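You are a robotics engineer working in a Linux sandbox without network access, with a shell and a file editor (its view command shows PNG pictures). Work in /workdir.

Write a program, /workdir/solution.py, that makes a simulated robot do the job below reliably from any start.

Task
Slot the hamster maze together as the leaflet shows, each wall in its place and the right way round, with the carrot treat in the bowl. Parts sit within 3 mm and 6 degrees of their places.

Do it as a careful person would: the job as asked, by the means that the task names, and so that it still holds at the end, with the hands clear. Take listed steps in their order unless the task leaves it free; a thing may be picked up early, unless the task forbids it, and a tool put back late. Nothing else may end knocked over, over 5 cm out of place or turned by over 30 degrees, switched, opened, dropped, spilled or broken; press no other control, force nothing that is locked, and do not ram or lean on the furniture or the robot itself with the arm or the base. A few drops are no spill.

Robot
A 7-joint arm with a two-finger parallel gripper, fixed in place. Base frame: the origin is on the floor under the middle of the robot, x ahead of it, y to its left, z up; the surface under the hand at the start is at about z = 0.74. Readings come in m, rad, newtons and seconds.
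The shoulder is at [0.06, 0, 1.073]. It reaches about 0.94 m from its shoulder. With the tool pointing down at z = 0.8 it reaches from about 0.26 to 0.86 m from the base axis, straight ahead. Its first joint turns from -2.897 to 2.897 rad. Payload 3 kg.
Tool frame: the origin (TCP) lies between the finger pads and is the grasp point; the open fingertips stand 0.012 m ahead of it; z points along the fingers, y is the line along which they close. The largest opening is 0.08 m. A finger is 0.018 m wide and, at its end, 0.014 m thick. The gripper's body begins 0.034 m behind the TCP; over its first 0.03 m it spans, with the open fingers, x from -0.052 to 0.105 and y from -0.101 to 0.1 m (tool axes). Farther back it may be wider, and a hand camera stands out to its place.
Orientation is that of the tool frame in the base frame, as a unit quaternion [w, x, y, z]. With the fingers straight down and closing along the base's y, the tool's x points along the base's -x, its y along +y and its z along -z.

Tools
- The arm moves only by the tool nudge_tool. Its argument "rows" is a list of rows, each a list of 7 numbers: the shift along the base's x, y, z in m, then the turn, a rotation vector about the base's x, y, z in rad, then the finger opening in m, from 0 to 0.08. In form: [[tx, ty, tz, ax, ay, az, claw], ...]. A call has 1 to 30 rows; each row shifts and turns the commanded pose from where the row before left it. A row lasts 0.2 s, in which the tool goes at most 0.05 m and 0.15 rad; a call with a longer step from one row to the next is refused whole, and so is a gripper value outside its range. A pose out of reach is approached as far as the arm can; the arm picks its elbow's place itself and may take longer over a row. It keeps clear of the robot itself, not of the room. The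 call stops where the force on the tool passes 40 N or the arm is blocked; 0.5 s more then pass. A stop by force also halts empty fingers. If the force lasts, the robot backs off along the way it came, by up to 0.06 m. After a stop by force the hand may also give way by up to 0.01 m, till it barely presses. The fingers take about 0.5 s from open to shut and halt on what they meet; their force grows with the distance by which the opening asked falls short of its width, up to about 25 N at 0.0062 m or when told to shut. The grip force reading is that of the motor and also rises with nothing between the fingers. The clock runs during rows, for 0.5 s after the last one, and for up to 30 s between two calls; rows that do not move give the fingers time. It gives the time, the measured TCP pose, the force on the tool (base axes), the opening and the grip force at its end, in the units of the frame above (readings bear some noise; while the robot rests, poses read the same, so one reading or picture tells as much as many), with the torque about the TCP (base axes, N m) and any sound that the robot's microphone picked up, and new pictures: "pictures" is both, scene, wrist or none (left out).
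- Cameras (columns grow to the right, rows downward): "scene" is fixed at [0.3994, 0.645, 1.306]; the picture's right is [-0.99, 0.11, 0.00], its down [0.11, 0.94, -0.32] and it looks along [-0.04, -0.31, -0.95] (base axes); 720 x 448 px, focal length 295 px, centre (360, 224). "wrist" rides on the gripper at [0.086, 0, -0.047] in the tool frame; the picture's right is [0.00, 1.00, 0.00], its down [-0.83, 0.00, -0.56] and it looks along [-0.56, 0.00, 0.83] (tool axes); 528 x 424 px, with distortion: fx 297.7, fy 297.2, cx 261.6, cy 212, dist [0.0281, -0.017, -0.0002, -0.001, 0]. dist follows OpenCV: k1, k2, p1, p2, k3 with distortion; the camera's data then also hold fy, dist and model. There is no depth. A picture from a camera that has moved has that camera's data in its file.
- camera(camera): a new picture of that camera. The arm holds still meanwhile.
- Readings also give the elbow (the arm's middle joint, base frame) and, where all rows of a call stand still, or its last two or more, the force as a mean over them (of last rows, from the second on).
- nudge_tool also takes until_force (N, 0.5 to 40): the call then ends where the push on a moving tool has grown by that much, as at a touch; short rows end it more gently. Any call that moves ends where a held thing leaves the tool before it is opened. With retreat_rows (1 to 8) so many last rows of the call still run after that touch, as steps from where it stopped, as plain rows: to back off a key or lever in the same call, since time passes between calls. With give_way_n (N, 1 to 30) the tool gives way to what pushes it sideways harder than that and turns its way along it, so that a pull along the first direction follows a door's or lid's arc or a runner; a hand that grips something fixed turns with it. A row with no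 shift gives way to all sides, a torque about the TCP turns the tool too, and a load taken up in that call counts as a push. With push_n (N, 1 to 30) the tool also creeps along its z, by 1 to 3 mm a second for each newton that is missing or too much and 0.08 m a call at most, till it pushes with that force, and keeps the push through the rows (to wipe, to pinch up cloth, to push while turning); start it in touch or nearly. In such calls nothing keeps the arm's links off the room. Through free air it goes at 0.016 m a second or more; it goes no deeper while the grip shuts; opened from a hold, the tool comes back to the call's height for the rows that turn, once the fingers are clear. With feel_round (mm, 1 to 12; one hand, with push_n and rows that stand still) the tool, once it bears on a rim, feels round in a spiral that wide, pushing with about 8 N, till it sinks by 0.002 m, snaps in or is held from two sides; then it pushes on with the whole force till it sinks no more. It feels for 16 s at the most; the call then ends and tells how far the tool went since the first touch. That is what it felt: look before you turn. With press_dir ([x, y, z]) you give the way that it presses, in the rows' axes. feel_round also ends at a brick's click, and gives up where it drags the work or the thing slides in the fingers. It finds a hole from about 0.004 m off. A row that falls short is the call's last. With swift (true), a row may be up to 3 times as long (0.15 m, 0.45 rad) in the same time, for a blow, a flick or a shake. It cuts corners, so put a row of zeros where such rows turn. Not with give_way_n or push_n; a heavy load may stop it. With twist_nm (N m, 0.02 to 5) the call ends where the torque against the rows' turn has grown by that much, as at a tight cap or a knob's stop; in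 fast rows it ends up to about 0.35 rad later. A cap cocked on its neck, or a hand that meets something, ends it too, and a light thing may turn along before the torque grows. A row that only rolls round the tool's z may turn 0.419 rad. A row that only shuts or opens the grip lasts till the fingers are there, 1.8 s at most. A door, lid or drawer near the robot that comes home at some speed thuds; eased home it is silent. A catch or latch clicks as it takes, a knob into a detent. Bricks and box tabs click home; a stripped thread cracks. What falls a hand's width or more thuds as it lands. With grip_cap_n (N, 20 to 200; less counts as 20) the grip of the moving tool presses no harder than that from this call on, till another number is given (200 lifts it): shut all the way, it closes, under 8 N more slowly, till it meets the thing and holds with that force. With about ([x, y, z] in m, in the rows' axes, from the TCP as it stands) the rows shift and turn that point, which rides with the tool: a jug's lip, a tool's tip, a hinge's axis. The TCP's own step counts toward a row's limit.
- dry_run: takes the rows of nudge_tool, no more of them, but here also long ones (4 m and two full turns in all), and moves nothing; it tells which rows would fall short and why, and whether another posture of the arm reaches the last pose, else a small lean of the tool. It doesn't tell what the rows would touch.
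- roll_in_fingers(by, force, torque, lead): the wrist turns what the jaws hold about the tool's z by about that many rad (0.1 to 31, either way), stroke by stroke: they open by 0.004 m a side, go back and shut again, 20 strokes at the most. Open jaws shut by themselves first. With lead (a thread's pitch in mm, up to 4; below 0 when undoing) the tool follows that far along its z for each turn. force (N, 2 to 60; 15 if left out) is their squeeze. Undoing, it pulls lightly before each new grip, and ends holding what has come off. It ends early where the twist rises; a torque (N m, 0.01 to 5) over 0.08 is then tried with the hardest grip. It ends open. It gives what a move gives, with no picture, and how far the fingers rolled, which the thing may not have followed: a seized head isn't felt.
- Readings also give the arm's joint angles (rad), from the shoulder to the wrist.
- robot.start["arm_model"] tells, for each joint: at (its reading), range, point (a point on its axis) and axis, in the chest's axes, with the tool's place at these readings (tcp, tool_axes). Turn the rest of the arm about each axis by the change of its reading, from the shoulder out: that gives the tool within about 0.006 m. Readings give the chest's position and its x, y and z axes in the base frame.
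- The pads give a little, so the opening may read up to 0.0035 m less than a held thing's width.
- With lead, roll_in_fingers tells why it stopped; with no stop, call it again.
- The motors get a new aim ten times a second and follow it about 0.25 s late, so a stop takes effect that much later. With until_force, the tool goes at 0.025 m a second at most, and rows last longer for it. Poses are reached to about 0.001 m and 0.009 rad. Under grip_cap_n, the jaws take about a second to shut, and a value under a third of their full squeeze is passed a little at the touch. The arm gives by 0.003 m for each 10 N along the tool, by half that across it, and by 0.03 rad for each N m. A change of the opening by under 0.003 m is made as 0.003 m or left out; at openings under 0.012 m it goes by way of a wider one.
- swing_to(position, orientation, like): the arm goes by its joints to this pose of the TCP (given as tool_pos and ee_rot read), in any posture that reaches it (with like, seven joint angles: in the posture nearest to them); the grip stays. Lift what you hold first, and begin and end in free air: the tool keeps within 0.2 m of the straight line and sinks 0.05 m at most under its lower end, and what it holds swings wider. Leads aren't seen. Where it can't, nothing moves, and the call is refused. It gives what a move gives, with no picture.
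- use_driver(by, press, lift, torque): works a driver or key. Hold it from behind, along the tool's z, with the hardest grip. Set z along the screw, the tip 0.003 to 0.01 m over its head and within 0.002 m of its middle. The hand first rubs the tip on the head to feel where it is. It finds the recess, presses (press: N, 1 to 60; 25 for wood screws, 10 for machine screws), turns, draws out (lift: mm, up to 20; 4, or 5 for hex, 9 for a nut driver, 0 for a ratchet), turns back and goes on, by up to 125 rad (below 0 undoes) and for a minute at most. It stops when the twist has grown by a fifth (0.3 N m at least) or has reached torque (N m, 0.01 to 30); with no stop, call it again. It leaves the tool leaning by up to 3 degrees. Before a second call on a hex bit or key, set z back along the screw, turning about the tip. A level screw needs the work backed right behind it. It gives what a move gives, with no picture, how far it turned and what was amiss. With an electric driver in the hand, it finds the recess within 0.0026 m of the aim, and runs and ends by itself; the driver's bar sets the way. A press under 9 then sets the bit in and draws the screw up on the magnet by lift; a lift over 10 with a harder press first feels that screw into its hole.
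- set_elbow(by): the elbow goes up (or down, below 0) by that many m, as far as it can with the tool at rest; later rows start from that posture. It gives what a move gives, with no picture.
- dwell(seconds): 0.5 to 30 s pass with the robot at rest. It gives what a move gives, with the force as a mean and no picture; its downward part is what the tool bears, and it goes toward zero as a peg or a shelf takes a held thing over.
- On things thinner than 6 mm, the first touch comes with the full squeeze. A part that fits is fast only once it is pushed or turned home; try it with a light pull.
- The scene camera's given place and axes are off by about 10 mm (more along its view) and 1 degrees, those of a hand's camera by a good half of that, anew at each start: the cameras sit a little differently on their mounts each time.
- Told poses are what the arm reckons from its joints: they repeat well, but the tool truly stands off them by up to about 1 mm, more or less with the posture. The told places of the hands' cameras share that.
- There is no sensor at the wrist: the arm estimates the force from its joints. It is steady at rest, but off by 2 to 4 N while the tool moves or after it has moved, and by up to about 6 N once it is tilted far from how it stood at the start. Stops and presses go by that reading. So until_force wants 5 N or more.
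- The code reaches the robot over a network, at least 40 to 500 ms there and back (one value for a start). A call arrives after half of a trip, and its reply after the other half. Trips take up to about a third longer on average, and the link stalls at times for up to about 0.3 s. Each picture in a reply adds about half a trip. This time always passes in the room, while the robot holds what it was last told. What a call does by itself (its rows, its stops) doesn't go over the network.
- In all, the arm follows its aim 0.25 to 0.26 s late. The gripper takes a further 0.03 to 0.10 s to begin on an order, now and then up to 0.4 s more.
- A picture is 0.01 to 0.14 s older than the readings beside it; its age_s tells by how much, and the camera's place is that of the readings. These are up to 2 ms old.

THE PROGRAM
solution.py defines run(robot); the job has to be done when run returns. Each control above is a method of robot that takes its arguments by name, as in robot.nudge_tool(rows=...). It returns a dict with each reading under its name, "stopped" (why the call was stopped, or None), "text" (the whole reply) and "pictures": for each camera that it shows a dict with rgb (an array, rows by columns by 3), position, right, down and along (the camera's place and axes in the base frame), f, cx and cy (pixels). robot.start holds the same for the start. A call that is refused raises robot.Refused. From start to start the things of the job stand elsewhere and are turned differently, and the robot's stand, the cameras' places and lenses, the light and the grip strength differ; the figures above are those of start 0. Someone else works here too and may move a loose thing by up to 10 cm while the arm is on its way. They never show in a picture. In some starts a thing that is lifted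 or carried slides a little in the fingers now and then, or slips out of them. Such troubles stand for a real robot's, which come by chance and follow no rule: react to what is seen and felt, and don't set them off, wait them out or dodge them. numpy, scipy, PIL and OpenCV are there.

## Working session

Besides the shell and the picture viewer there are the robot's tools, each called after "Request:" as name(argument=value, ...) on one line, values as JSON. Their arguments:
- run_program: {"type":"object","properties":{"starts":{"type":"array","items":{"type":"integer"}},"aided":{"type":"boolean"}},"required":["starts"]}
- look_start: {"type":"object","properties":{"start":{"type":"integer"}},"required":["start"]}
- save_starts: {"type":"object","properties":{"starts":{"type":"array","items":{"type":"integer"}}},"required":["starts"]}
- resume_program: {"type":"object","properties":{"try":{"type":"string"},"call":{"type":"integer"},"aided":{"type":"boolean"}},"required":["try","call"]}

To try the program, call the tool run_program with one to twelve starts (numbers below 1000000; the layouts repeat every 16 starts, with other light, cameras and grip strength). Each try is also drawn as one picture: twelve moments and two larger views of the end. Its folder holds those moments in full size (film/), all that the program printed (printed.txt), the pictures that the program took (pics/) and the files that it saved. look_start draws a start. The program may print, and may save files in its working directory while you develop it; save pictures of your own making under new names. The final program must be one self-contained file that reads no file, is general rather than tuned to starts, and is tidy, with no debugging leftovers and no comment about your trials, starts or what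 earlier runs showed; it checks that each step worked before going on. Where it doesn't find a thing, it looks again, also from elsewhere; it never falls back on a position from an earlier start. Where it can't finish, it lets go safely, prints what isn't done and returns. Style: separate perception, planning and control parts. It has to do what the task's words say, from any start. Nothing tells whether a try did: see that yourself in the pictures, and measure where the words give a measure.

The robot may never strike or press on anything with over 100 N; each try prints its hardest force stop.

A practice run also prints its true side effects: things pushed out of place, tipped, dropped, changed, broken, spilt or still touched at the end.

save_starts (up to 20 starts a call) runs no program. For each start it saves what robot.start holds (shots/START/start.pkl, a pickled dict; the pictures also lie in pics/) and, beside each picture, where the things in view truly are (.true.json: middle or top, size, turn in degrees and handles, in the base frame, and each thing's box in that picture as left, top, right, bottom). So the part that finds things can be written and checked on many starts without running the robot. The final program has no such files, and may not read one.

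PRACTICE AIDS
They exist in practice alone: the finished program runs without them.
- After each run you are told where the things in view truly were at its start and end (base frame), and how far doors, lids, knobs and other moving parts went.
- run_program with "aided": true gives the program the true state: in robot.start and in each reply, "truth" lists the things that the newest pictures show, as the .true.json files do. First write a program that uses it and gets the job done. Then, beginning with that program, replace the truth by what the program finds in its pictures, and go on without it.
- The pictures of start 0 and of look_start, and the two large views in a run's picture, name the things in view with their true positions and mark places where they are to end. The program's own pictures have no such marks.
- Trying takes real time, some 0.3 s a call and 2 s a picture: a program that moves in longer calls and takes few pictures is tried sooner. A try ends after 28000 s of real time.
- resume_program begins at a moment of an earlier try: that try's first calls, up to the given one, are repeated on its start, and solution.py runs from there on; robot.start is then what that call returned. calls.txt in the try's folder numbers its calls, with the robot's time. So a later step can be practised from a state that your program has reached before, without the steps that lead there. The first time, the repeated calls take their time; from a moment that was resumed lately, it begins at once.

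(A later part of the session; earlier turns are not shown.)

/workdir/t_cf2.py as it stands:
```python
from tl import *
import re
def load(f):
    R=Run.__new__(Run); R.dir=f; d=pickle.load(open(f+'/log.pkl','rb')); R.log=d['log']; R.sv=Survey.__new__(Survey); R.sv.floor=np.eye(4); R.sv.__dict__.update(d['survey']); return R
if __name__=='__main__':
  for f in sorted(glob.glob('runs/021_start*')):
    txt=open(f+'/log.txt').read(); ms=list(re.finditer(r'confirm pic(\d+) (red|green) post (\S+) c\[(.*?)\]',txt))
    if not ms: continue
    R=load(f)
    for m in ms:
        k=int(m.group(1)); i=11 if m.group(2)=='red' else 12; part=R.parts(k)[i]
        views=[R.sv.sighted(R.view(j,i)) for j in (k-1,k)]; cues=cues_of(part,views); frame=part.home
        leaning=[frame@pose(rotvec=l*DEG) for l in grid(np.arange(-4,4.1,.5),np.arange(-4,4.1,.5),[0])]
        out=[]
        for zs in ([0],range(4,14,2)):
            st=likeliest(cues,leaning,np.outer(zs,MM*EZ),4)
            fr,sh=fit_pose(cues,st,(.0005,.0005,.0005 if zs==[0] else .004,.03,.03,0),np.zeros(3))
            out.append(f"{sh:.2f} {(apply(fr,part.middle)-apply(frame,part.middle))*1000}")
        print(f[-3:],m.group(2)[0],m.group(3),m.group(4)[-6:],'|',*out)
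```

```bash
cd /workdir; cat src/50_plan.py
```

```text
# ----------------------------------------------------------------------------------------------
# Planning
# ----------------------------------------------------------------------------------------------

def tool_down(position, yaw=0.0, lean=0.0):
    """Fingers down, closing along x with the camera toward -y; then leant (camera lower) and turned about z."""
    down = np.array([[0, -1, 0, 0], [-1, 0, 0, 0], [0, 0, -1, 0], [0, 0, 0, 1.0]])
    return pose(position, yaw * EZ) @ pose(rotvec=lean * EX) @ down


def camera_at(position, yaw=0.0, lean=0.0):
    return tool_down(position, yaw, lean) @ pose(-MOUNT[:3, 3])


def yaw_of(tool):
    return np.arctan2(-tool[1, 1], -tool[0, 1])


def viewpoint(target, distance, yaw=0.0, lean=0.0, swing=0.0):
    """The tool pose that shows the target from a distance, clear of the fingers; `swing` takes it round to one side."""
    tool = tool_down(target, yaw, lean) @ pose(-MOUNT[:3, 3] - distance * np.array([-0.45, 0, 0.89]))
    return turned(tool, swing * pose(rotvec=yaw * EZ)[:3, 1], target)


class Reach:
    """The arm's kinematics with the elbow straight up, for poses in the board frame."""

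    MARGINS = np.array([0.1, 0.1, 0.1, 0.12, 0.2, 0.15, 0.15])
    LEAST_BEND, NEAREST, MIDDLE = 0.7, 0.26, 0.5

    def __init__(self, start):
        model = start["arm_model"]
        self.chest = pose(start["chest position"])
        self.points, self.axes, self.at = (np.array(model[key], float) for key in ("point", "axis", "at"))
        self.axes = unit(self.axes)
        self.tool = pose(model["tcp"], Rotation.from_matrix(np.array(model["tool_axes"]).T).as_rotvec())
        self.low, self.high = np.array(model["range"]).T + [self.MARGINS, -self.MARGINS]
        self.low[3] = self.LEAST_BEND
        self.board = np.eye(4)

    def forward(self, joints):
        """The tool's pose in the chest's frame, and its Jacobian."""
        frame, points, axes = np.eye(4), [], []
        for point, axis, angle in zip(self.points, self.axes, joints - self.at):
            points.append(apply(frame, point))
            axes.append(frame[:3, :3] @ axis)
            step = pose(rotvec=angle * axis)
            step[:3, 3] = point - step[:3, :3] @ point
            frame = frame @ step
        frame = frame @ self.tool
        return frame, np.hstack([np.cross(axes, frame[:3, 3] - np.array(points)), axes]).T

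    def bearing(self, target):
        position = (inverse(self.chest) @ self.board @ target)[:3, 3] - self.points[0]
        return np.arctan2(position[1], position[0])

    def roll(self, target):
        """About where the last joint stands for this pose."""
        closing = (self.board @ target)[:3, 1]
        middle = (self.low[6] + self.high[6]) / 2
        return (self.bearing(target) + np.arctan2(closing[0], closing[1]) - middle + np.pi) % (2 * np.pi) - np.pi + middle

    def joints(self, target):
        """Joint angles that reach the pose with room to spare, or None."""
        goal = inverse(self.chest) @ self.board @ target
        if np.linalg.norm(goal[:2, 3]) < self.NEAREST:
            return None
        joints = np.clip([self.bearing(target), 0.4, 0, 1.8, 0, 0.9, self.roll(target)], self.low, self.high)
        for _ in range(25):
            frame, jacobian = self.forward(joints)
            error = np.concatenate(difference(goal, frame))
            if np.abs(error).max() < 5e-4:
                return joints
            jacobian[:, 2] = 0
            step = jacobian.T @ np.linalg.solve(jacobian @ jacobian.T + 1e-4 * np.eye(6), error)
            joints = np.clip(joints + step / max(1, np.abs(step).max() / 0.4), self.low, self.high)
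        return None

    def easy(self, target):
        """The pose, moved toward the middle of the arm's range as far as needed to be easily reached, or None."""
        shoulder = apply(inverse(self.board) @ self.chest, self.points[0])
        outward = (target[:3, 3] - shoulder) * (1, 1, 0)
        way = unit(outward) * np.sign(self.MIDDLE - np.linalg.norm(outward))
        for distance in np.arange(0, 0.16, 0.015):
            joints = self.joints(shifted(target, distance * way))
            if joints is not None and joints[3] > 1.0:
                return shifted(target, distance * way)
        return None

    def route(self, start, goal, step=np.inf):
        """Poses from start to goal, at most about `step` apart, that turn the wrist the way which its last joint allows."""
        turn = (self.bearing(goal) - self.roll(goal)) - (self.bearing(start) - self.roll(start))
        shift, rest = difference(goal, turned(start, turn * EZ, start[:3, 3]))
        rest = pose(rotvec=-turn * EZ)[:3, :3] @ rest
        here = start[:3, 3]
        count = 1 + int(max(abs(turn) / 2.0, (np.linalg.norm(shift) + 0.13 * abs(turn)) / step))
        return [shifted(turned(turned(start, k * rest, here), k * turn * EZ, here), k * shift)
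                for k in np.arange(1, count + 1) / count]


def box_points(box, spacing):
    axes = [np.linspace(-half, half, max(int(np.ceil(2 * half / spacing)), 1) + 1) for half in box.half]
    points = np.stack(np.meshgrid(*axes), axis=-1).reshape(-1, 3)
    return apply(box.frame, points[np.any(np.abs(points) > box.half - 1e-9, axis=1)])


HAND_POINTS = np.vstack([box_points(Box.between(low, high), 0.008) for low, high in (
    ((-0.020, -0.101, -0.110), (0.020, 0.101, -0.034)),
    ((-0.052, -0.030, -0.110), (0.035, 0.030, -0.044)),
    ((0.065, -0.022, -0.110), (0.125, 0.022, -0.058)),
    ((0.082, -0.008, -0.058), (0.090, 0.008, -0.046)),
    ((-0.050, -0.050, -0.200), (0.050, 0.050, -0.110)))])
LEAFLET_ROOM = Box.between((-0.25, 0.225, -0.1), (0.35, 0.5, 0.26))
STEEPEST_LEAN = 68 * DEG


def room_for_hand(tool, openings, obstacles, margin):
    """The least gap between the hand and the obstacles as it comes straight down to a pose; below 0 if too tight."""
    fingers = np.vstack([box_points(box, 0.004) for opening in openings for box in finger_boxes(tool, opening)])
    body = apply(tool, HAND_POINTS)
    room = np.inf
    for box in obstacles + [LEAFLET_ROOM]:
        if box.distance(tool[:3, 3]) < 0.25:
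            for rise in (0.0, 0.02, 0.04, 0.07):
                room = min(room, box.distance(body + rise * EZ).min() - margin,
                           box.distance(fingers + rise * EZ).min() - 0.0015)
                if room < 0:
                    return room
    return room


def travel_height(way, opening, load, obstacles):
    """How high the TCP has to be along a way for the hand and its load (boxes in the tool frame) to pass over everything."""
    cell, corner = 0.004, np.array([-0.9, -0.9])
    skyline = np.full((450, 450), TABLE_Z, np.float32)
    for corners in sorted((box_points(box, np.inf) for box in obstacles), key=lambda corners: corners[:, 2].max()):
        cv2.fillConvexPoly(skyline, cv2.convexHull(np.int32((corners[:, :2] - corner) / cell)), float(corners[:, 2].max()))
    skyline = ndimage.maximum_filter(skyline, 9)
    points = np.vstack([HAND_POINTS] + [box_points(box, 0.015) for box in finger_boxes(np.eye(4), opening)]
                       + [box_points(box, 0.015) for box in load])
    height = 0.0
    for tool in way:
        x, y, z = apply(tool, points).T
        rows, columns = np.clip(np.int32(([y, x] - corner[:, None]) / cell), 0, len(skyline) - 1)
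        height = max(height, np.max(skyline[rows, columns] - z) + tool[2, 3] + 0.015)
    return height


def clears(wall, hold):
    """Whether the hand's body and camera keep clear of the wall that it holds."""
    return wall_box(wall.shape, np.eye(4)).distance(apply(hold, HAND_POINTS)).min() > 0.008


def holds(part):
    """Ways to hold a part, as (cost, the tool's pose in the part's frame)."""
    found = []
    if isinstance(part, Wall):
        for yaw, along, lean, depth in product((90, -90), (0, 5, -5, 10, -10, 30, -30, 40, -40, 50, -50, 60, -60),
                                               (0, 10, 20, 30), (20, 11)):
            hold = tool_down((along * MM, 0, part.shape.height - depth * MM), yaw * DEG, lean * DEG)
            if clears(part, hold):
                found.append((abs(along) / 30 + lean / 8 + (20 - depth) / 8, hold))
    elif isinstance(part, Post):
        found += [(0, tool_down(POST_NECK_Z * EZ, yaw * DEG)) for yaw in range(0, 360, 15)]
        for yaw, lean, back in product(range(0, 360, 30), np.array([0, 20, -20, 45, -45, 55, -55, 65, -65, 88, -88]), (0, 8.5, 10)):
            if lean or not back:
                grip = (0, -np.sign(lean) * back * MM, POST_HEAD_Z - 0.004 * (abs(lean) < 30))
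                found.append((2 + abs(lean) / 60 + back / 10, pose(rotvec=yaw * DEG * EZ) @ tool_down(grip, 0, lean * DEG)))
    else:
        bowl = isinstance(part, Bowl)
        fingertip = BOWL_HEIGHT - 0.0125 if bowl else CARROT_SIDE / 2 - 0.007
        yaws = ([(yaw, 0) for yaw in range(0, 360, 15)] if bowl else
                [(yaw + skew, abs(skew) / 15) for yaw in range(0, 360, 90) for skew in (0, 7, -7, 18, -18)])
        for lean in np.array([0, 15, -15, 23, -23, 32, -32, 45, -45]) * DEG:
            z = fingertip + 0.012 * np.cos(lean) + 0.009 * abs(np.sin(lean))
            for yaw, cost in yaws:
                hold = pose(rotvec=yaw * DEG * EZ) @ tool_down((0, -0.008 * np.sin(lean), z), 0, lean)
                found.append((cost + abs(lean) / (25 * DEG), hold))
    return found


def homes(part, floor):
    """The poses in which a part is at home."""
    if isinstance(part, Wall):
        turns = (0, 180) if part.symmetric else (0,)
    else:
        turns = range(0, 360, 90 if isinstance(part, Carrot) else 15)
    return [floor @ part.home @ pose(rotvec=turn * DEG * EZ) for turn in turns]


def nearest_home(part, floor):
    return min(homes(part, floor), key=lambda home: np.linalg.norm(difference(home, part.frame)[1]))


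def at_home(part, floor):
    home = nearest_home(part, floor)
    shift = apply(part.frame, part.middle) - apply(home, part.middle)
    if isinstance(part, Wall):
        return above_home(part, floor) and shift[2] < 0.0022 and abs(part.frame[2, 0]) < DEG
    return np.linalg.norm(shift) < 0.002 and tilt(part.frame) < 5 * DEG


def above_home(part, floor):
    """Whether a wall or a post has entered its place, though it may lean or not be right down."""
    feet = np.outer((-1, 1), part.shape.half * EX) if isinstance(part, Wall) else np.zeros((1, 3))
    offsets = apply(inverse(nearest_home(part, floor)) @ part.frame, feet) - feet
    return np.abs(offsets[:, :2]).max() < 0.004 and offsets[:, 2].max() < part.entry - 0.001 and tilt(part.frame) < 10 * DEG


def slot_at(frame):
    """The rack slot that a wall at this pose stands in, turned the wall's way, or None."""
    for slot, turn in product(RACKS[LONG] + RACKS[CROSS], (0, np.pi)):
        slot = slot @ pose(rotvec=turn * EZ)
        (along, across, up), (roll, pitch, yaw) = difference(inverse(slot) @ frame, np.eye(4))
        if abs(along) < 0.06 and max(abs(across), abs(up)) < 0.003 and abs(roll) < 8 * DEG and max(abs(pitch), abs(yaw)) < DEG:
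            return slot
    return None


def free_slots(wall, obstacles):
    """The poses in which a wall can be stood in its rack."""
    slots = [slot @ pose(rotvec=turn * EZ) for slot in RACKS[wall.shape] for turn in (0, np.pi)]
    return [slot for slot in slots
            if all(box.distance(box_points(wall_box(wall.shape, slot), 0.01)).min() > 0.008 for box in obstacles)]


def open_width(part):
    return part.width + (0.020 if isinstance(part, Wall) else 0.016)


def way_out(part):
    """The first shift of a part that has been gripped. A leaning post may reach through a doorway and is drawn out lengthwise."""
    return 0.09 * part.frame[:3, 2] if isinstance(part, Post) and 15 * DEG < tilt(part.frame) < 70 * DEG else 0.015 * EZ


def strain(tool, openings, obstacles, reach, margin=0.006):
    """What it costs to be tight for room or at arm's length; infinite where the hand can't get to."""
    room = room_for_hand(tool, openings, obstacles, margin) if -tool[2, 2] > np.cos(STEEPEST_LEAN) else -1
    postures = [reach.joints(shifted(tool, rise * EZ)) for rise in (0, 0.13)] if room >= 0 else [None]
    if any(joints is None for joints in postures):
        return np.inf
    return 0.5 * max(0.0, 1 - room / 0.005) + 10 * max(0.0, 0.95 - postures[0][3])


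def awkward(tool, reach):
    """What it costs to have the wrist turned far, or the tool leaning."""
    return 0.25 * (reach.roll(tool) + 0.8) ** 2 + np.arccos(-np.clip(tool[2, 2], -1, 1)) / (60 * DEG) + 3 * abs(tool[2, 1])


def plan_carry(part, candidates, goals, obstacles, reach):
    """The best hold with which the part can be taken and set at one of the goals: (hold, goal) or None."""
    best_cost, best = np.inf, None
    for cost, hold in sorted(((cost + awkward(part.frame @ hold, reach), hold) for cost, hold in candidates),
                             key=lambda item: item[0]):
        if cost >= best_cost:
            break
        cost += strain(part.frame @ hold, (open_width(part), part.width), obstacles, reach)
        for goal in sorted(goals, key=lambda goal: awkward(goal @ hold, reach)):
            total = cost + 0.3 * awkward(goal @ hold, reach)
            if total >= best_cost:
                break
            total += strain(goal @ hold, [part.width + LOOSE], obstacles, reach)
            if total < best_cost:
                best_cost, best = total, (hold, as_held(part, goal, hold))
    return best


def edge_holds(wall):
    """Ways to hold a lying wall by two edges, as (cost, the tool's pose in the wall's frame, the width between the edges).

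    The fingers go on an end and in the doorway next to it, or on the top and the foot of a wall that is low enough.
    At an end without a doorway, the tool is rolled so that a corner of one fingertip dips into the last slit.
    """
    shape, up, grips = wall.shape, np.sign(wall.frame[2, 1]), []
    leg, tab = shape.half - shape.bays[-1] - DOOR_HALF, shape.half - shape.slots[-1] - THICKNESS / 2
    for side, door in ((-1, wall.doors[0]), (1, wall.doors[-1])):
        if door:
            grips += [(0, side * (shape.half - leg / 2), z, 0, 0, leg) for z in np.arange(0.004, shape.door_height - 0.027, 0.004)]
        grips += [(2 + abs(z) / 10 + (30 - roll) / 8, side * (shape.half - 0.007), np.mean(shape.slot_span) + z * MM, 0, side * roll, tab)
                  for z, roll in product(range(-15, 16, 3), (30, 26, 22, 18))
                  if np.sign(np.mean(shape.slot_span) - shape.height / 2) * z * MM > 0.011 - np.ptp(shape.slot_span) / 2]
    if shape.height < WIDE_OPEN - 0.006:
        grips += [(1 + abs(x) / 0.1, x, shape.height / 2, 90, 0, shape.height) for x in np.arange(-0.096, 0.1, 0.012)
                  if not wall.in_doorway(x * EX, -0.002)]
    face = pose(up * THICKNESS / 2 * EY, -up * 90 * DEG * EX)
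    return [(cost + abs(lean) / 10, shifted(face, (x, 0, z)) @ pose(-EZ * max(0.002, (width / 2 + 0.008) * np.sin(abs(roll) * DEG)), roll * DEG * EY)
             @ tool_down(np.zeros(3), (yaw + turn) * DEG, lean * DEG) @ pose(-FINGERTIP * EZ), width)
            for (cost, x, z, yaw, roll, width), turn, lean in product(grips, (0, 180), (0, -8, 8))]


def edge_opening(width):
    return min(width + 0.016, WIDE_OPEN)


def trestle_places(wall, floor):
    """Poses for a lying wall on top of the full cross rack, or of the maze's long walls, with its top edge jutting out."""
    if wall.shape is LONG:
        edges = [pose((RACKS[CROSS][2][0, 3], -CROSS.half, BOARD_Z + CROSS.height))]
    else:
        edges = [floor @ pose((side * (LONG.half + 0.02), np.mean(GROOVE_Y), SEAT_Z + LONG.height), side * 90 * DEG * EZ)
                 for side in (-1, 1)]
    over = pose(rotvec=np.pi * (wall.frame[2, 1] < 0) * EZ)
    return [edge @ pose(THICKNESS / 2 * EZ, 90 * DEG * EX) @ over @ pose(-wall.shape.height * EZ) for edge in edges]


def plan_lifting(wall, places, obstacles, reach):
    """The best way to lift a lying wall by its edges to one of the places: (hold, width, place) or None."""
    for _, hold, width in sorted(edge_holds(wall), key=lambda item: item[0] + awkward(wall.frame @ item[1], reach)):
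        if strain(wall.frame @ hold, (edge_opening(width), width), obstacles, reach, 0.002) < np.inf:
            for place in places:
                if strain(shifted(place, 0.004 * EZ) @ hold, [width + LOOSE], obstacles, reach, 0.002) < np.inf:
                    return hold, width, place
    return None


def plan_pinch(wall, slots, obstacles, reach):
    """How to take a fallen wall by its faces at its top edge, for one of the slots. The tool may be steeper than the wall.

    Returns the tool's pose as the jaws shut, their opening before, and the hold that results as they rise, or None.
    """
    shape, axis = wall.shape, np.cross(wall.frame[:3, 2], wall.frame[:3, 1] * np.sign(wall.frame[2, 1]))
    places = shape.bays + shape.slots + tuple(np.outer((-1, 1), shape.half + np.array([-0.005, 0.0])).flat)
    candidates = product(np.array([20, 11]) * MM, np.array([0, 12, 24, 28, 32, 36, 40]) * DEG, places,
                         np.array([0, 15, -15, 30, -30]) * DEG, (90 * DEG, -90 * DEG))
    for depth, skew, x, lean, yaw in sorted(candidates, key=lambda c: -c[0] / 0.004 + c[1] / 0.3 + abs(c[2]) / 0.1 + abs(c[3]) / 0.3):
        hold = tool_down((x, 0, shape.height - depth), yaw, lean)
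        tool, opening = turned(wall.frame @ hold, skew * axis, apply(wall.frame, hold[:3, 3])), open_width(wall) + 0.035 * np.sin(skew)
        if wall.in_doorway(hold[:3, 3] - EZ * FINGERTIP / np.cos(skew), 0.002) or not clears(wall, hold):
            continue
        if strain(tool, (opening, wall.width), obstacles, reach) < np.inf and \
                any(strain(slot @ hold, [wall.width + LOOSE], obstacles, reach) < np.inf for slot in slots):
            return tool, opening, hold
    return None


def plan_shoves(wall, obstacles, reach):
    """Ways to push a fallen wall lengthwise with the shut fingers: (the tool's first pose, its last, where the wall ends)."""
    shape, heading = wall.shape, np.arctan2(wall.frame[1, 0], wall.frame[0, 0])
    card = box_points(wall_box(shape, wall.frame), 0.01)
    for length, side in product((0.025, 0.04, 0.06), (-1, 1)):
        way = -side * unit(wall.frame[:3, 0] * (1, 1, 0))
        if distance_from(obstacles, card + length * way).min() < min(distance_from(obstacles, card).min(), 0) - 0.002:
            continue
        for lean, z, yaw in product((0, 15, -15, 30, -30), (0.5, 0.35, 0.65, 0.2, 0.8), (0, 180, 90, -90)):
            tip = apply(wall.frame, (side * shape.half, 0, z * shape.height)) - 0.025 * way
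            tip[2] = max(tip[2] - 0.008, ground_level(tip + 0.025 * way) + 0.0016 + 0.009 * abs(np.sin(lean * DEG)))
            first = tool_down(tip, heading + yaw * DEG, lean * DEG) @ pose(-FINGERTIP * EZ)
            if strain(first, [0.0], obstacles + wall.boxes(wall.frame), reach) < np.inf and \
                    all(strain(shifted(first, share * (length + 0.012) * way), [0.0], obstacles, reach) < np.inf for share in (1, 0.5)):
                yield first, shifted(first, (length + 0.012) * way), shifted(wall.frame, length * way)
                break


def plan_tipping(bowl, obstacles, reach):
    """A hold and a goal that turn a bowl which is not upright far enough for it to fall onto its next side."""
    candidates = [(back / 10, shifted(tool_down(bowl.middle, yaw, lean * DEG), back * MM * bowl.frame[2, :3]))
                  for yaw, lean, back in product((0, np.pi), range(-180, 180, 5), (3, 8))]
    middle = apply(bowl.frame, bowl.middle)
    goal = shifted(turned(bowl.frame, -60 * DEG * bowl.frame[:3, 0], middle), 0.006 * EZ)
    return plan_carry(bowl, candidates, [goal], obstacles, reach)


def slides(part, obstacles):
    """The ways in which a part can be slid, as lists of poses, those that end most in the open first.

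    A lying post swings about its tip, and never over a step, from which it would roll away; other parts go straight.
    """
    def room(frame):
        return min(box.distance(apply(frame, body)).min() for box in standing + [LEAFLET_ROOM])

    if isinstance(part, Post):
        ways = [[turned(part.frame, side * turn * DEG * EZ, part.frame[:3, 3]) for turn in range(0, 100, 10)] for side in (-1, 1)]
    else:
        ways = [[shifted(part.frame, length * MM * way) for length in range(0, 160, 10)] for way in Outline.circle(0 * EZ, 1, 24).points]
    box = part.boxes(np.eye(4))[-1]
    body, start, found = box_points(box, 0.01), (part.frame @ box.frame)[:3, 3], []
    standing = [box for box in obstacles if box_points(box, np.inf)[:, 2].max() > apply(part.frame, body)[:, 2].min() + 0.005]
    for way in ways:
        for count, frame in enumerate(way[1:], 2):
            end = apply(frame, body).mean(axis=0)
            if room(frame) < min(room(part.frame), 0.003) - MM or end[1] < min(start[1], TABLE_EDGE_Y + 0.04):
                break
            drop = ground_level(start) - ground_level(end + 0.02 * unit(end - start))
            if drop and isinstance(part, Post):
                break
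            found.append((0.3 * np.linalg.norm(end - start) + abs(drop) - min(room(frame), 0.07), way[:count]))
    return [way for _, way in sorted(found, key=lambda item: item[0]) if len(way) > 2]


def plan_rakes(part, post, obstacles, reach):
    """Ways to slide a small part with a post's tip, in it or behind it: (hold, the post's poses, where the part ends)."""
    inside = isinstance(part, Bowl) and tilt(part.frame) < 20 * DEG
    contacts, radius = (np.outer((0.09, 0.07), EZ), POST_RADIUS) if isinstance(part, Post) else ([part.middle], 0.6 * part.width)
    upright = [(cost, hold) for cost, hold in holds(post) if cost == 0]
    for way, contact in product(slides(part, obstacles), contacts):
        points = np.array([apply(frame, contact) for frame in way])
        back = np.full(len(way), POST_RADIUS - BOWL_BORE if inside else POST_RADIUS + radius)
        back[0] = 0 if inside else back[0] + 0.0025
        tips = points - back[:, None] * unit(np.gradient(points, axis=0)) - min(radius / 2, 0.006) * EZ
        if min(box.distance(tips + POST_RADIUS * EZ).min() for box in obstacles) > POST_RADIUS + 0.0007:
            plan = plan_carry(post, upright, [pose(tips[0], turn * DEG * EZ) for turn in range(0, 360, 30)], obstacles, reach)
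            if plan:
                yield plan[0], [shifted(plan[1], tip - tips[0]) for tip in tips], way[-1]


def resting_places(post, obstacles):
    """Free places on the board where a post can be laid down."""
    places = [axis_frame((x, y, BOARD_Z + 0.006), unit(way + 0.04 * EZ)) @ pose(-post.middle)
              for x, y in ((-0.215, -0.115), (0.215, -0.135), (0.3, -0.135)) for way in Outline.circle(0 * EZ, 1, 12).points]
    axis = np.linspace(0, POST_HEIGHT, 12)[:, None] * EZ
    return [place for place in places if all(ground_level(point) == BOARD_Z for point in apply(place, axis))
            and all(box.distance(apply(place, axis) + 0.008 * EZ).min() > 0.01 for box in obstacles)]
```

```bash
cd /workdir; cat d2.py dev_wall.py dev.py mkres.py lg.sh build.sh ed.py last.py
```

```text
DROPS=[(-290,-20,95,0,2),(-120,20,90,3,5),(-260,75,80,2,-3),(-20,-20,90,-2,0),(205,10,75,0,3),(150,20,85,2,4),(250,16,70,-2,0),(300,16,70,3,5),(60,10,90,0,10)]

def _wall_build(self):
    self.prepare()
    for drop, part in zip(DROPS, [p for p in self.parts if p not in self.done and isinstance(p, Wall)]):
        if drop:
            x, y, z, rx, rz = drop
            frame = pose((x * MM, y * MM, z * MM), (rz * DEG + np.arctan2(part.frame[1, 0], part.frame[0, 0])) * EZ) @ pose(rotvec=rx * DEG * EX)
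            self.before, part.rest = {part.shape: self.overview(part)}, part.frame
            plan = plan_carry(part, [(c, h) for c, h in holds(part) if in_sight(part, h)], [frame], self.obstacles(part), self.reach)
            if plan:
                try:
                    self.take(part, plan[0]); self.travel(plan[1] @ inverse(self.held.in_hand))
                    self.arm.opening = 0.03; self.arm.move(rest=3)
                except Trouble as t: print('drop:', t)
                self.held = None; part.frame = None
                self.arm.move(at_height(self.arm.aim, max(self.arm.aim[2, 3], .22)))
        n = _N[0]; ok = self.fit(part); print('fit', part.name, drop, ok, _N[0] - n)
        if not ok: break
        self.done.append(part)
Job.build = _wall_build


# ---- development log (not part of the final program)
import pickle as _pickle, time as _time, base64 as _b64, traceback as _tb
np.set_printoptions(precision=1, suppress=True, linewidth=190)
_BEFORE = [None]; _LAST = [0]; _STATE = {}; _RESUME = None; _LOG = []; _JOB = [None]; _N = [0]; _TXT = []; _TRUTH = {}; _SUM = []
_print = print
def _log(*a): _TXT.append(' '.join(str(x) for x in a))
def print(*a): _log('>>', *a); _print(f'#{_N[0]}', *a)
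def _r(T, ref=None):
    d, r = difference(T, np.eye(4) if ref is None else ref); return f"{d*1000} {r/DEG}"
def _truth(part):
    arm = _JOB[0].arm; reply = arm.robot.last
    c = [t for t in reply.get('truth') or [] if all(w in t['name'] for w in part.name.split()) and 'centre' in t]
    if not c or part.frame is None: return ''
    ref = apply(part.frame, part.middle)
    t = min(c, key=lambda t: np.linalg.norm(apply(inverse(arm.frame), t['centre']) - ref))
    return f"TRUE c{apply(inverse(arm.frame), t['centre'])*1000} yaw {t['yaw']-np.arctan2(arm.frame[1,0],arm.frame[0,0])/DEG:.0f} tilt {t['tilt']} z{(np.array(t['foot_top_z'])-.765)*1000}"
def _p(part, frame=None):
    frame = part.frame if frame is None else frame
    if frame is None: return 'None'
    return f"c{apply(frame, part.middle)*1000} yaw {np.arctan2(frame[1,0],frame[0,0])/DEG:.1f} roll {np.arctan2(frame[2,1],frame[2,2])/DEG:.1f} pitch {-np.arcsin(frame[2,0])/DEG:.1f}"
class _Robot:
    def __init__(self, robot):
        self._r = robot; self.start = robot.start; self.last = {}; self.Refused = robot.Refused
        if _RESUME: self.start = {**_pickle.loads(_b64.b64decode(_RESUME))['start'], **robot.start}
    def __getattr__(self, name):
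        f = getattr(self._r, name)
        def call(**k):
            job = _JOB[0]
            _STATE[_N[0]] = dict(frames=[(p.frame, p.rest, p in job.done) for p in job.parts], held=job.held is not None, floor=job.survey and job.survey.floor, before=_BEFORE[0])
            rep = f(**k); _N[0] += 1
            if name == 'camera':
                self.last = rep
                d = {c: {**p, 'rgb': cv2.imencode('.png', np.asarray(p['rgb'], np.uint8))[1]} for c, p in rep['pictures'].items()}
                _LOG.append(dict(n=_N[0], pictures=d, truth=rep.get('truth'), gap=job.arm.gap, held=job.held and (job.held.part.name, job.held.in_hand), frames=[(p.name, p.frame) for p in job.parts], floor=job.survey and job.survey.floor))
                _LAST[0] = len(_LOG) - 1
            elif name != 'dry_run':
                A = job.arm; T = inverse(A.frame) @ tool_pose(rep)
                extra = [l[:100] for l in rep['text'].split('\n') if 'sound' in l or 'hear' in l or 'reach' in l]
                _log(f"   #{_N[0]} {name[:5]} t{rep['clock']:.0f} at{T[:3,3]*1000} off{_r(T, A.aim)} F{A.frame[:3,:3].T@rep['contact_force']} gap {rep['finger_gap']*1000:.1f} q3 {rep['joint angles'][2]:.2f}", ('TOUCH' if 'changed by as much' in (rep['stopped'] or '') else (rep['stopped'] or '').replace('stopped in ','')[:45]), *extra)
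            return rep
        return call
def _wrap(cls, name, after=None, before=None):
    f = cls[name] if isinstance(cls, dict) else getattr(cls, name)
    def g(self, *a, **k):
        if before: before(self, *a, **k)
        r = f(self, *a, **k)
        if after: after(self, r, *a, **k)
        return r
    if isinstance(cls, dict): cls[name] = g
    else: setattr(cls, name, g)
def _after_measure(self, r, view): _log(f"  pic{len(_LOG)-1} measure {self.share:.2f} {r} slid {_r(self.in_hand, self.gripped)}")
_wrap(HeldRound, 'measure', _after_measure); _wrap(HeldWall, 'measure', _after_measure)
_wrap(Job, 'sight_load', lambda self, r: _log('  sight', _p(self.held.part), _truth(self.held.part)))
def _before_fit(self, part): _log(f'== {part.name} (call {_N[0]})'); _SUM.append(_N[0])
_wrap(Job, 'overview', lambda self, r, *a: _log(f' overview pics {len(_LOG)-2} {len(_LOG)-1}'))
_wrap(Job, 'fit', before=_before_fit)
_wrap(Job, 'take', before=lambda self, part, hold: _log(f" take {_p(part)} hold {hold[:3,3]*1000} lean {np.arcsin(-hold[2,0])/DEG:.0f}", _truth(part)))
_wrap(Job, 'find', lambda self, r, part: _log(f" found pic{len(_LOG)-1} {_p(part)}", _truth(part)))
_wrap(globals(), 'confirm', lambda part, r, *a: _log(f" confirm pic{len(_LOG)-1} {part.name} {r[1]:.2f} {_p(part, r[0])}", _truth(part)))
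for _f in ('locate_bowl', 'locate_carrot', 'locate_post'):
    _wrap(globals(), _f, lambda part, r, *a: _log(f" locate pic{len(_LOG)-1} {r[1]:.2f} {_p(part, r[0])}"))
_wrap(globals(), 'carrot_in_bowl', lambda part, r, *a: _log(f" carrot in bowl pic{len(_LOG)-1} {r}", _truth(part)))
_wrap(Job, 'find_maze_floor', lambda self, r: _log('board', _r(self.survey.board), 'quality', round(self.survey.quality, 2), 'mount', _r(self.survey.mount, MOUNT)))
_wrap(Job, 'read_rack', lambda self, r, shape: _log('rack', [(w.colour, np.round(w.frame[:2, 3] * 1000, 1).tolist(), round(np.arctan2(w.frame[1,0], w.frame[0,0]) / DEG)) for w in self.walls(shape)]))
def _init(self, r, robot):
    _JOB[0] = self
    if _RESUME:
        st = _pickle.loads(_b64.b64decode(_RESUME)); _N[0] = st['call']
        self.survey = Survey.__new__(Survey); self.survey.__dict__.update(st['survey']); self.set_board(self.survey.board)
        for p, (f, rest, d) in zip(self.parts, st['frames']):
            p.frame, p.rest = f, rest
            if d: self.done.append(p)
        self.prepare = lambda: None
_wrap(Job, '__init__', _init)
_wrap(Survey, 'follow_floor', lambda self, r, views: np.allclose(r, np.eye(4)) or _log(' floor moved', _r(self.floor)))
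_wrap(globals(), 'place_in_slot', lambda views, r, *a: _log(f" in slot pic{len(_LOG)-1} {r[1]:.2f} {r[0][:3,3]*1000}"))
_wrap(Job, 'rises', lambda self, r, goal: _log('  rises', r * 1000))
_wrap(Job, 'press_home', lambda self, r, wall: _log(' pressed', _p(wall)))
_wrap(Job, 'rack', before=lambda self: _log(' rack'))
_run = run
def run(robot):
    t0 = _time.time()
    try: _run(_Robot(robot))
    except Exception: print(_tb.format_exc()[-700:])
    finally:
        sv = _JOB[0].survey
        _pickle.dump(dict(start={k: _JOB[0].start[k] for k in ('arm_model', 'chest position')}, log=_LOG, state=_STATE, survey=sv and dict(board=sv.board, mount=sv.mount, edge_bias=sv.edge_bias)), open('log.pkl', 'wb'))
        open('log.txt', 'w').write('\n'.join(_TXT) + '\n')
        _print('calls', np.diff(_SUM + [_N[0]]).tolist(), 'pics', len(_LOG), 'real', round(_time.time() - t0))
_wrap(Job, 'rake', lambda self, r, part, plan: _log(' raked', _p(part)), before=lambda self, part, plan: _log(' rake', _p(part)))
_wrap(globals(), 'search_wall', lambda w, r, *a: _log(f' search pic{len(_LOG)-1} {_p(w, r)}'))
_wrap(globals(), 'locate_wall', lambda w, r, *a: _log(f' locate pic{len(_LOG)-1} {r[1]:.2f} {_p(w, r[0])}'))
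_wrap(Job, 'pinch', before=lambda self, wall, tool, o, hold: _log(' pinch', _p(wall), _truth(wall), f"hold{hold[:3,3]*1000} roll {np.arccos(-tool[2,2])/DEG:.0f}"))
_wrap(Job, 'lay_on_trestle', before=lambda self, wall, h, w, p: _log(' trestle', f"hold{h[:3,3]*1000} width {w*1000:.0f} tilt {np.arccos(min(1,abs(h[1,2])))/DEG:.0f} to {_p(wall, p)}"))
_wrap(Job, 'shove', lambda self, r, wall: _log(' shoved', _p(wall)))
"""mkres.py TRY CALL [extra.py]: dev build that resumes from a logged state."""
import sys,pickle,base64,glob,os
os.system('./build.sh dev')
d=glob.glob(f'runs/{sys.argv[1]}')[0]; call=int(sys.argv[2]); L=pickle.load(open(d+'/log.pkl','rb'))
st=L['state'][call]
import numpy as np
blob=base64.b64encode(pickle.dumps(dict(call=call,survey={**L['survey'],'floor':np.eye(4) if st.get('floor') is None else st['floor']},frames=st['frames'],start=L['start']))).decode()
s=open('solution.py').read()+f"\n_RESUME = {blob!r}\n"
for f in sys.argv[3:]: s+=open(f).read()
open('solution.py','w').write(s); print(os.path.basename(d),[int(x[2]) for x in st['frames']])
#!/bin/bash
# lg.sh [try]: short log without moves
d=${1:+runs/$1}; d=${d:-$(ls -d runs/0* | tail -1)}
grep -v -E '^   #|^  pic|^  sight|^ overview|^  rises|^ in slot|^ confirm' $d/log.txt | cut -c1-190
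#!/bin/sh
cd /workdir; cat src/[0-9]*.py > sol.py; cp sol.py solution.py
[ "$1" = dev ] && cat dev.py >> solution.py
python -c "import solution"
def sub(path, old, new):
    s=open(path).read(); assert s.count(old)==1, (path, old[:60], s.count(old)); open(path,'w').write(s.replace(old,new))
def between(path, start, end, new):
    s=open(path).read(); i=s.index(start); j=s.index(end,i) if end else len(s); open(path,'w').write(s[:i]+new+s[j:])
B,K,S,P,L,A,J=('src/'+n+'.py' for n in '10_base 20_kit 30_see 40_parts 50_plan 60_arm 70_job'.split())
from t_cf2 import *
d=sorted(glob.glob('runs/0*'))[-1] if not sys.argv[1].startswith('0') or len(sys.argv[1])<4 else 'runs/'+sys.argv.pop(1)
R=load(d); ks=[int(k) for k in sys.argv[1:]]
sheet([R.pic(k).rgb for k in ks],cols=min(len(ks),3) if len(ks)!=4 else 2,scale=.75)
```

```bash
cd /workdir; cat d_one.py dc.py; python mkres.py 024_start121 248 d_one.py dc.py
```

```text
def _few(self):
    self.prepare()
    for part in [p for p in self.parts if p not in self.done][:COUNT]:
        ok = self.fit(part); print('fit', part.name, ok, _truth(part))
        if not ok: break
        self.done.append(part)
Job.build = _few
COUNT = 1
024_start121 [1, 1, 1, 1, 1, 1, 1, 1, 1, 0, 0, 0, 0]
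```

Request:
resume_program(try="024_start121", call=248, aided=true)

```text
start 121: the program ran to its end; ended at 445 s after 23 calls; force stops 0; side effects: none; picture: runs/037_start121/film.png
truly, at the start (base frame, m): green long wall middle [0.317, 0.566, 0.79], turned -45.0 degrees; yellow long wall middle [0.388, 0.637, 0.79], turned -45.0 degrees; blue long wall middle [0.282, 0.531, 0.79], turned -45.0 degrees; brown long wall middle [0.353, 0.602, 0.79], turned -45.0 degrees; brown cross wall middle [0.698, 0.193, 0.784], turned -45.0 degrees; red cross wall middle [0.762, 0.129, 0.784], turned -45.0 degrees; white cross wall middle [0.666, 0.225, 0.784], turned -45.0 degrees; pink cross wall middle [0.73, 0.161, 0.784], turned -45.0 degrees; brown cross wall middle [0.793, 0.098, 0.784], turned -45.0 degrees; green marker post middle [0.192, 0.522, 0.809], turned -45.0 degrees; red marker post middle [0.235, 0.479, 0.809], turned -45.0 degrees; treat bowl middle [0.286, 0.403, 0.762], turned -90.0 degrees; carrot treat middle [0.572, 0.018, 0.747], turned -101.0 degrees
truly, at the end (base frame, m): green long wall middle [0.469, 0.289, 0.794], turned -45.0 degrees; yellow long wall middle [0.512, 0.332, 0.794], turned -45.0 degrees; blue long wall middle [0.554, 0.374, 0.794], turned -45.0 degrees; brown long wall middle [0.596, 0.416, 0.794], turned -45.0 degrees; brown cross wall middle [0.448, 0.437, 0.8], turned -45.0 degrees; red cross wall middle [0.49, 0.395, 0.8], turned -45.0 degrees; white cross wall middle [0.533, 0.353, 0.8], turned -45.0 degrees; pink cross wall middle [0.73, 0.161, 0.784], turned -45.0 degrees; brown cross wall middle [0.701, 0.254, 0.767], turned -45.0 degrees; green marker post middle [0.192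, 0.522, 0.809], turned -45.0 degrees; red marker post middle [0.235, 0.479, 0.809], turned -45.0 degrees; treat bowl middle [0.553, 0.246, 0.766], turned -91.0 degrees; carrot treat middle [0.554, 0.246, 0.765], turned -143.0 degrees; maze floor middle [0.524, 0.344, 0.757], turned -45.0 degrees; hamster maze work board middle [0.5, 0.349, 0.752], turned -45.0 degrees; leaflet middle [0.733, 0.601, 0.873], turned -33.0 degrees
#258 brown cross wall: the brown cross wall is not in the fingers
#271  find_wall
    return self.read_slot(wall, slot_at(wall.rest))
           ~~~~~~~~~~~~~~^^^^^^^^^^^^^^^^^^^^^^^^^^
  File "solution.py", line 1781, in read_slot
    return place_in_slot([self.look(wall)] + self.overview(wall), wall.shape, slot)[0]
           ~~~~~~~~~~~~~^^^^^^^^^^^^^^^^^^^^^^^^^^^^^^^^^^^^^^^^^^^^^^^^^^^^^^^^^^^
  File "solution.py", line 2255, in g
    r = f(self, *a, **k)
  File "solution.py", line 916, in place_in_slot
    starts = [slot @ pose(shift * MM * EX) for shift in range(-36, 37, 6)]
              ~~~~~^~~~~~~~~~~~~~~~~~~~~~~
ValueError: matmul: Input operand 0 does not have enough dimensions (has 0, gufunc core with signature (n?,k),(k,m?)->(n?,m?) requires 1)

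calls [23] pics 8 real 57
```

```bash
cd /workdir; cat runs/037_start121/log.txt | cut -c1-220; python last.py 0 1 2 3 4 5
```

```text
== brown cross wall (call 248)
   #249 nudge t391 at[215.5 -67.3 300.4] off[-0.7  0.6 -0.2] [-0.3  0.1  0. ] F[ 0.8  1.9 -1. ] gap 20.0 q3 0.76 
   #250 set_e t392 at[215.9 -67.9 300.9] off[-0.3  0.   0.3] [-0.2  0.1  0. ] F[-0.1  0.8 -1.2] gap 20.0 q3 0.33  out of reach, approached as far as the arm can: row 1
   #252 nudge t395 at[ 41.6  38.3 308.1] off[ 0.1  0.2 -0.5] [ 0.3  0.2 -0.2] F[-1.8 -0.9 -0.1] gap 20.0 q3 0.38 
 overview pics 0 1
 trestle hold[-100.5   -8.1   15. ] width 11 tilt 22 to c[-118.   11.   72.] yaw 90.0 roll -90.0 pitch -0.0
   #254 nudge t416 at[205.1 -72.   51.2] off[-0.3  0.5  0.2] [ 0.   0.1 -0.1] F[ 0.9  0.6 -2.6] gap 27.0 q3 0.47 
   #256 nudge t417 at[204.8 -71.8  19.1] off[-0.6  1.4 -0.4] [ 0.  0. -0.] F[ 1.1  1.8 -1.9] gap 27.0 q3 0.37 
   #257 nudge t421 at[205.4 -72.6   5.6] off[-0.   0.6  0.1] [ 0.2 -0.  -0.1] F[ 3.6  0.8 -1.1] gap 27.0 q3 0.34 
   #258 nudge t422 at[205.1 -72.6   5.2] off[-0.3  0.6 -0.3] [ 0.   0.1 -0.1] F[ 2.8 -0.4 -1.8] gap 0.0 q3 0.34 
>> brown cross wall: the brown cross wall is not in the fingers
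   #259 nudge t423 at[205.  -72.6   5.2] off[-0.4  0.6 -0.3] [ 0.2 -0.  -0.1] F[ 2.8 -0.3 -1.8] gap 20.0 q3 0.34 
   #260 nudge t425 at[205.2 -72.7 159.4] off[-0.2  0.5 -0.6] [ 0.1 -0.1 -0.1] F[ 1.3  0.5 -2.3] gap 20.0 q3 0.94 
   #261 nudge t429 at[215.9 -67.1 300.2] off[-0.3  0.8 -0.4] [-0.1  0.4 -0. ] F[ 0.5 -0.9 -1.8] gap 20.0 q3 0.74 
   #262 set_e t430 at[216.  -67.1 300.3] off[-0.2  0.8 -0.3] [-0.1  0.3  0.1] F[ 0.9 -0.5 -0. ] gap 20.0 q3 0.26  out of reach, approached as far as the arm can: row 1
   #264 nudge t433 at[ 41.6  38.7 308. ] off[ 0.1  0.6 -0.6] [-0.1  0.1  0. ] F[-0.7  0.6  0.3] gap 20.0 q3 0.32 
 overview pics 3 4
   #266 nudge t437 at[225.5   0.2 147.5] off[-0.3  0.2  0.3] [0.2 0.  0.1] F[ 0.6  0.3 -0.1] gap 20.0 q3 0.07 
   #268 nudge t442 at[215.  -67.4 300.5] off[-1.2  0.5 -0.1] [0.1 0.2 0.1] F[0.4 0.6 0.4] gap 20.0 q3 0.33 
   #270 nudge t444 at[ 40.9  39.1 309.1] off[-0.6  1.   0.5] [-0.2  0.3 -0. ] F[-0.6 -2.7  0. ] gap 20.0 q3 0.38 
 overview pics 6 7
>>  find_wall
    return self.read_slot(wall, slot_at(wall.rest))
           ~~~~~~~~~~~~~~^^^^^^^^^^^^^^^^^^^^^^^^^^
  File "solution.py", line 1781, in read_slot
    return place_in_slot([self.look(wall)] + self.overview(wall), wall.shape, slot)[0]
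           ~~~~~~~~~~~~~^^^^^^^^^^^^^^^^^^^^^^^^^^^^^^^^^^^^^^^^^^^^^^^^^^^^^^^^^^^
  File "solution.py", line 2255, in g
    r = f(self, *a, **k)
  File "solution.py", line 916, in place_in_slot
    starts = [slot @ pose(shift * MM * EX) for shift in range(-36, 37, 6)]
              ~~~~~^~~~~~~~~~~~~~~~~~~~~~~
ValueError: matmul: Input operand 0 does not have enough dimensions (has 0, gufunc core with signature (n?,k),(k,m?)->(n?,m?) requires 1)
```

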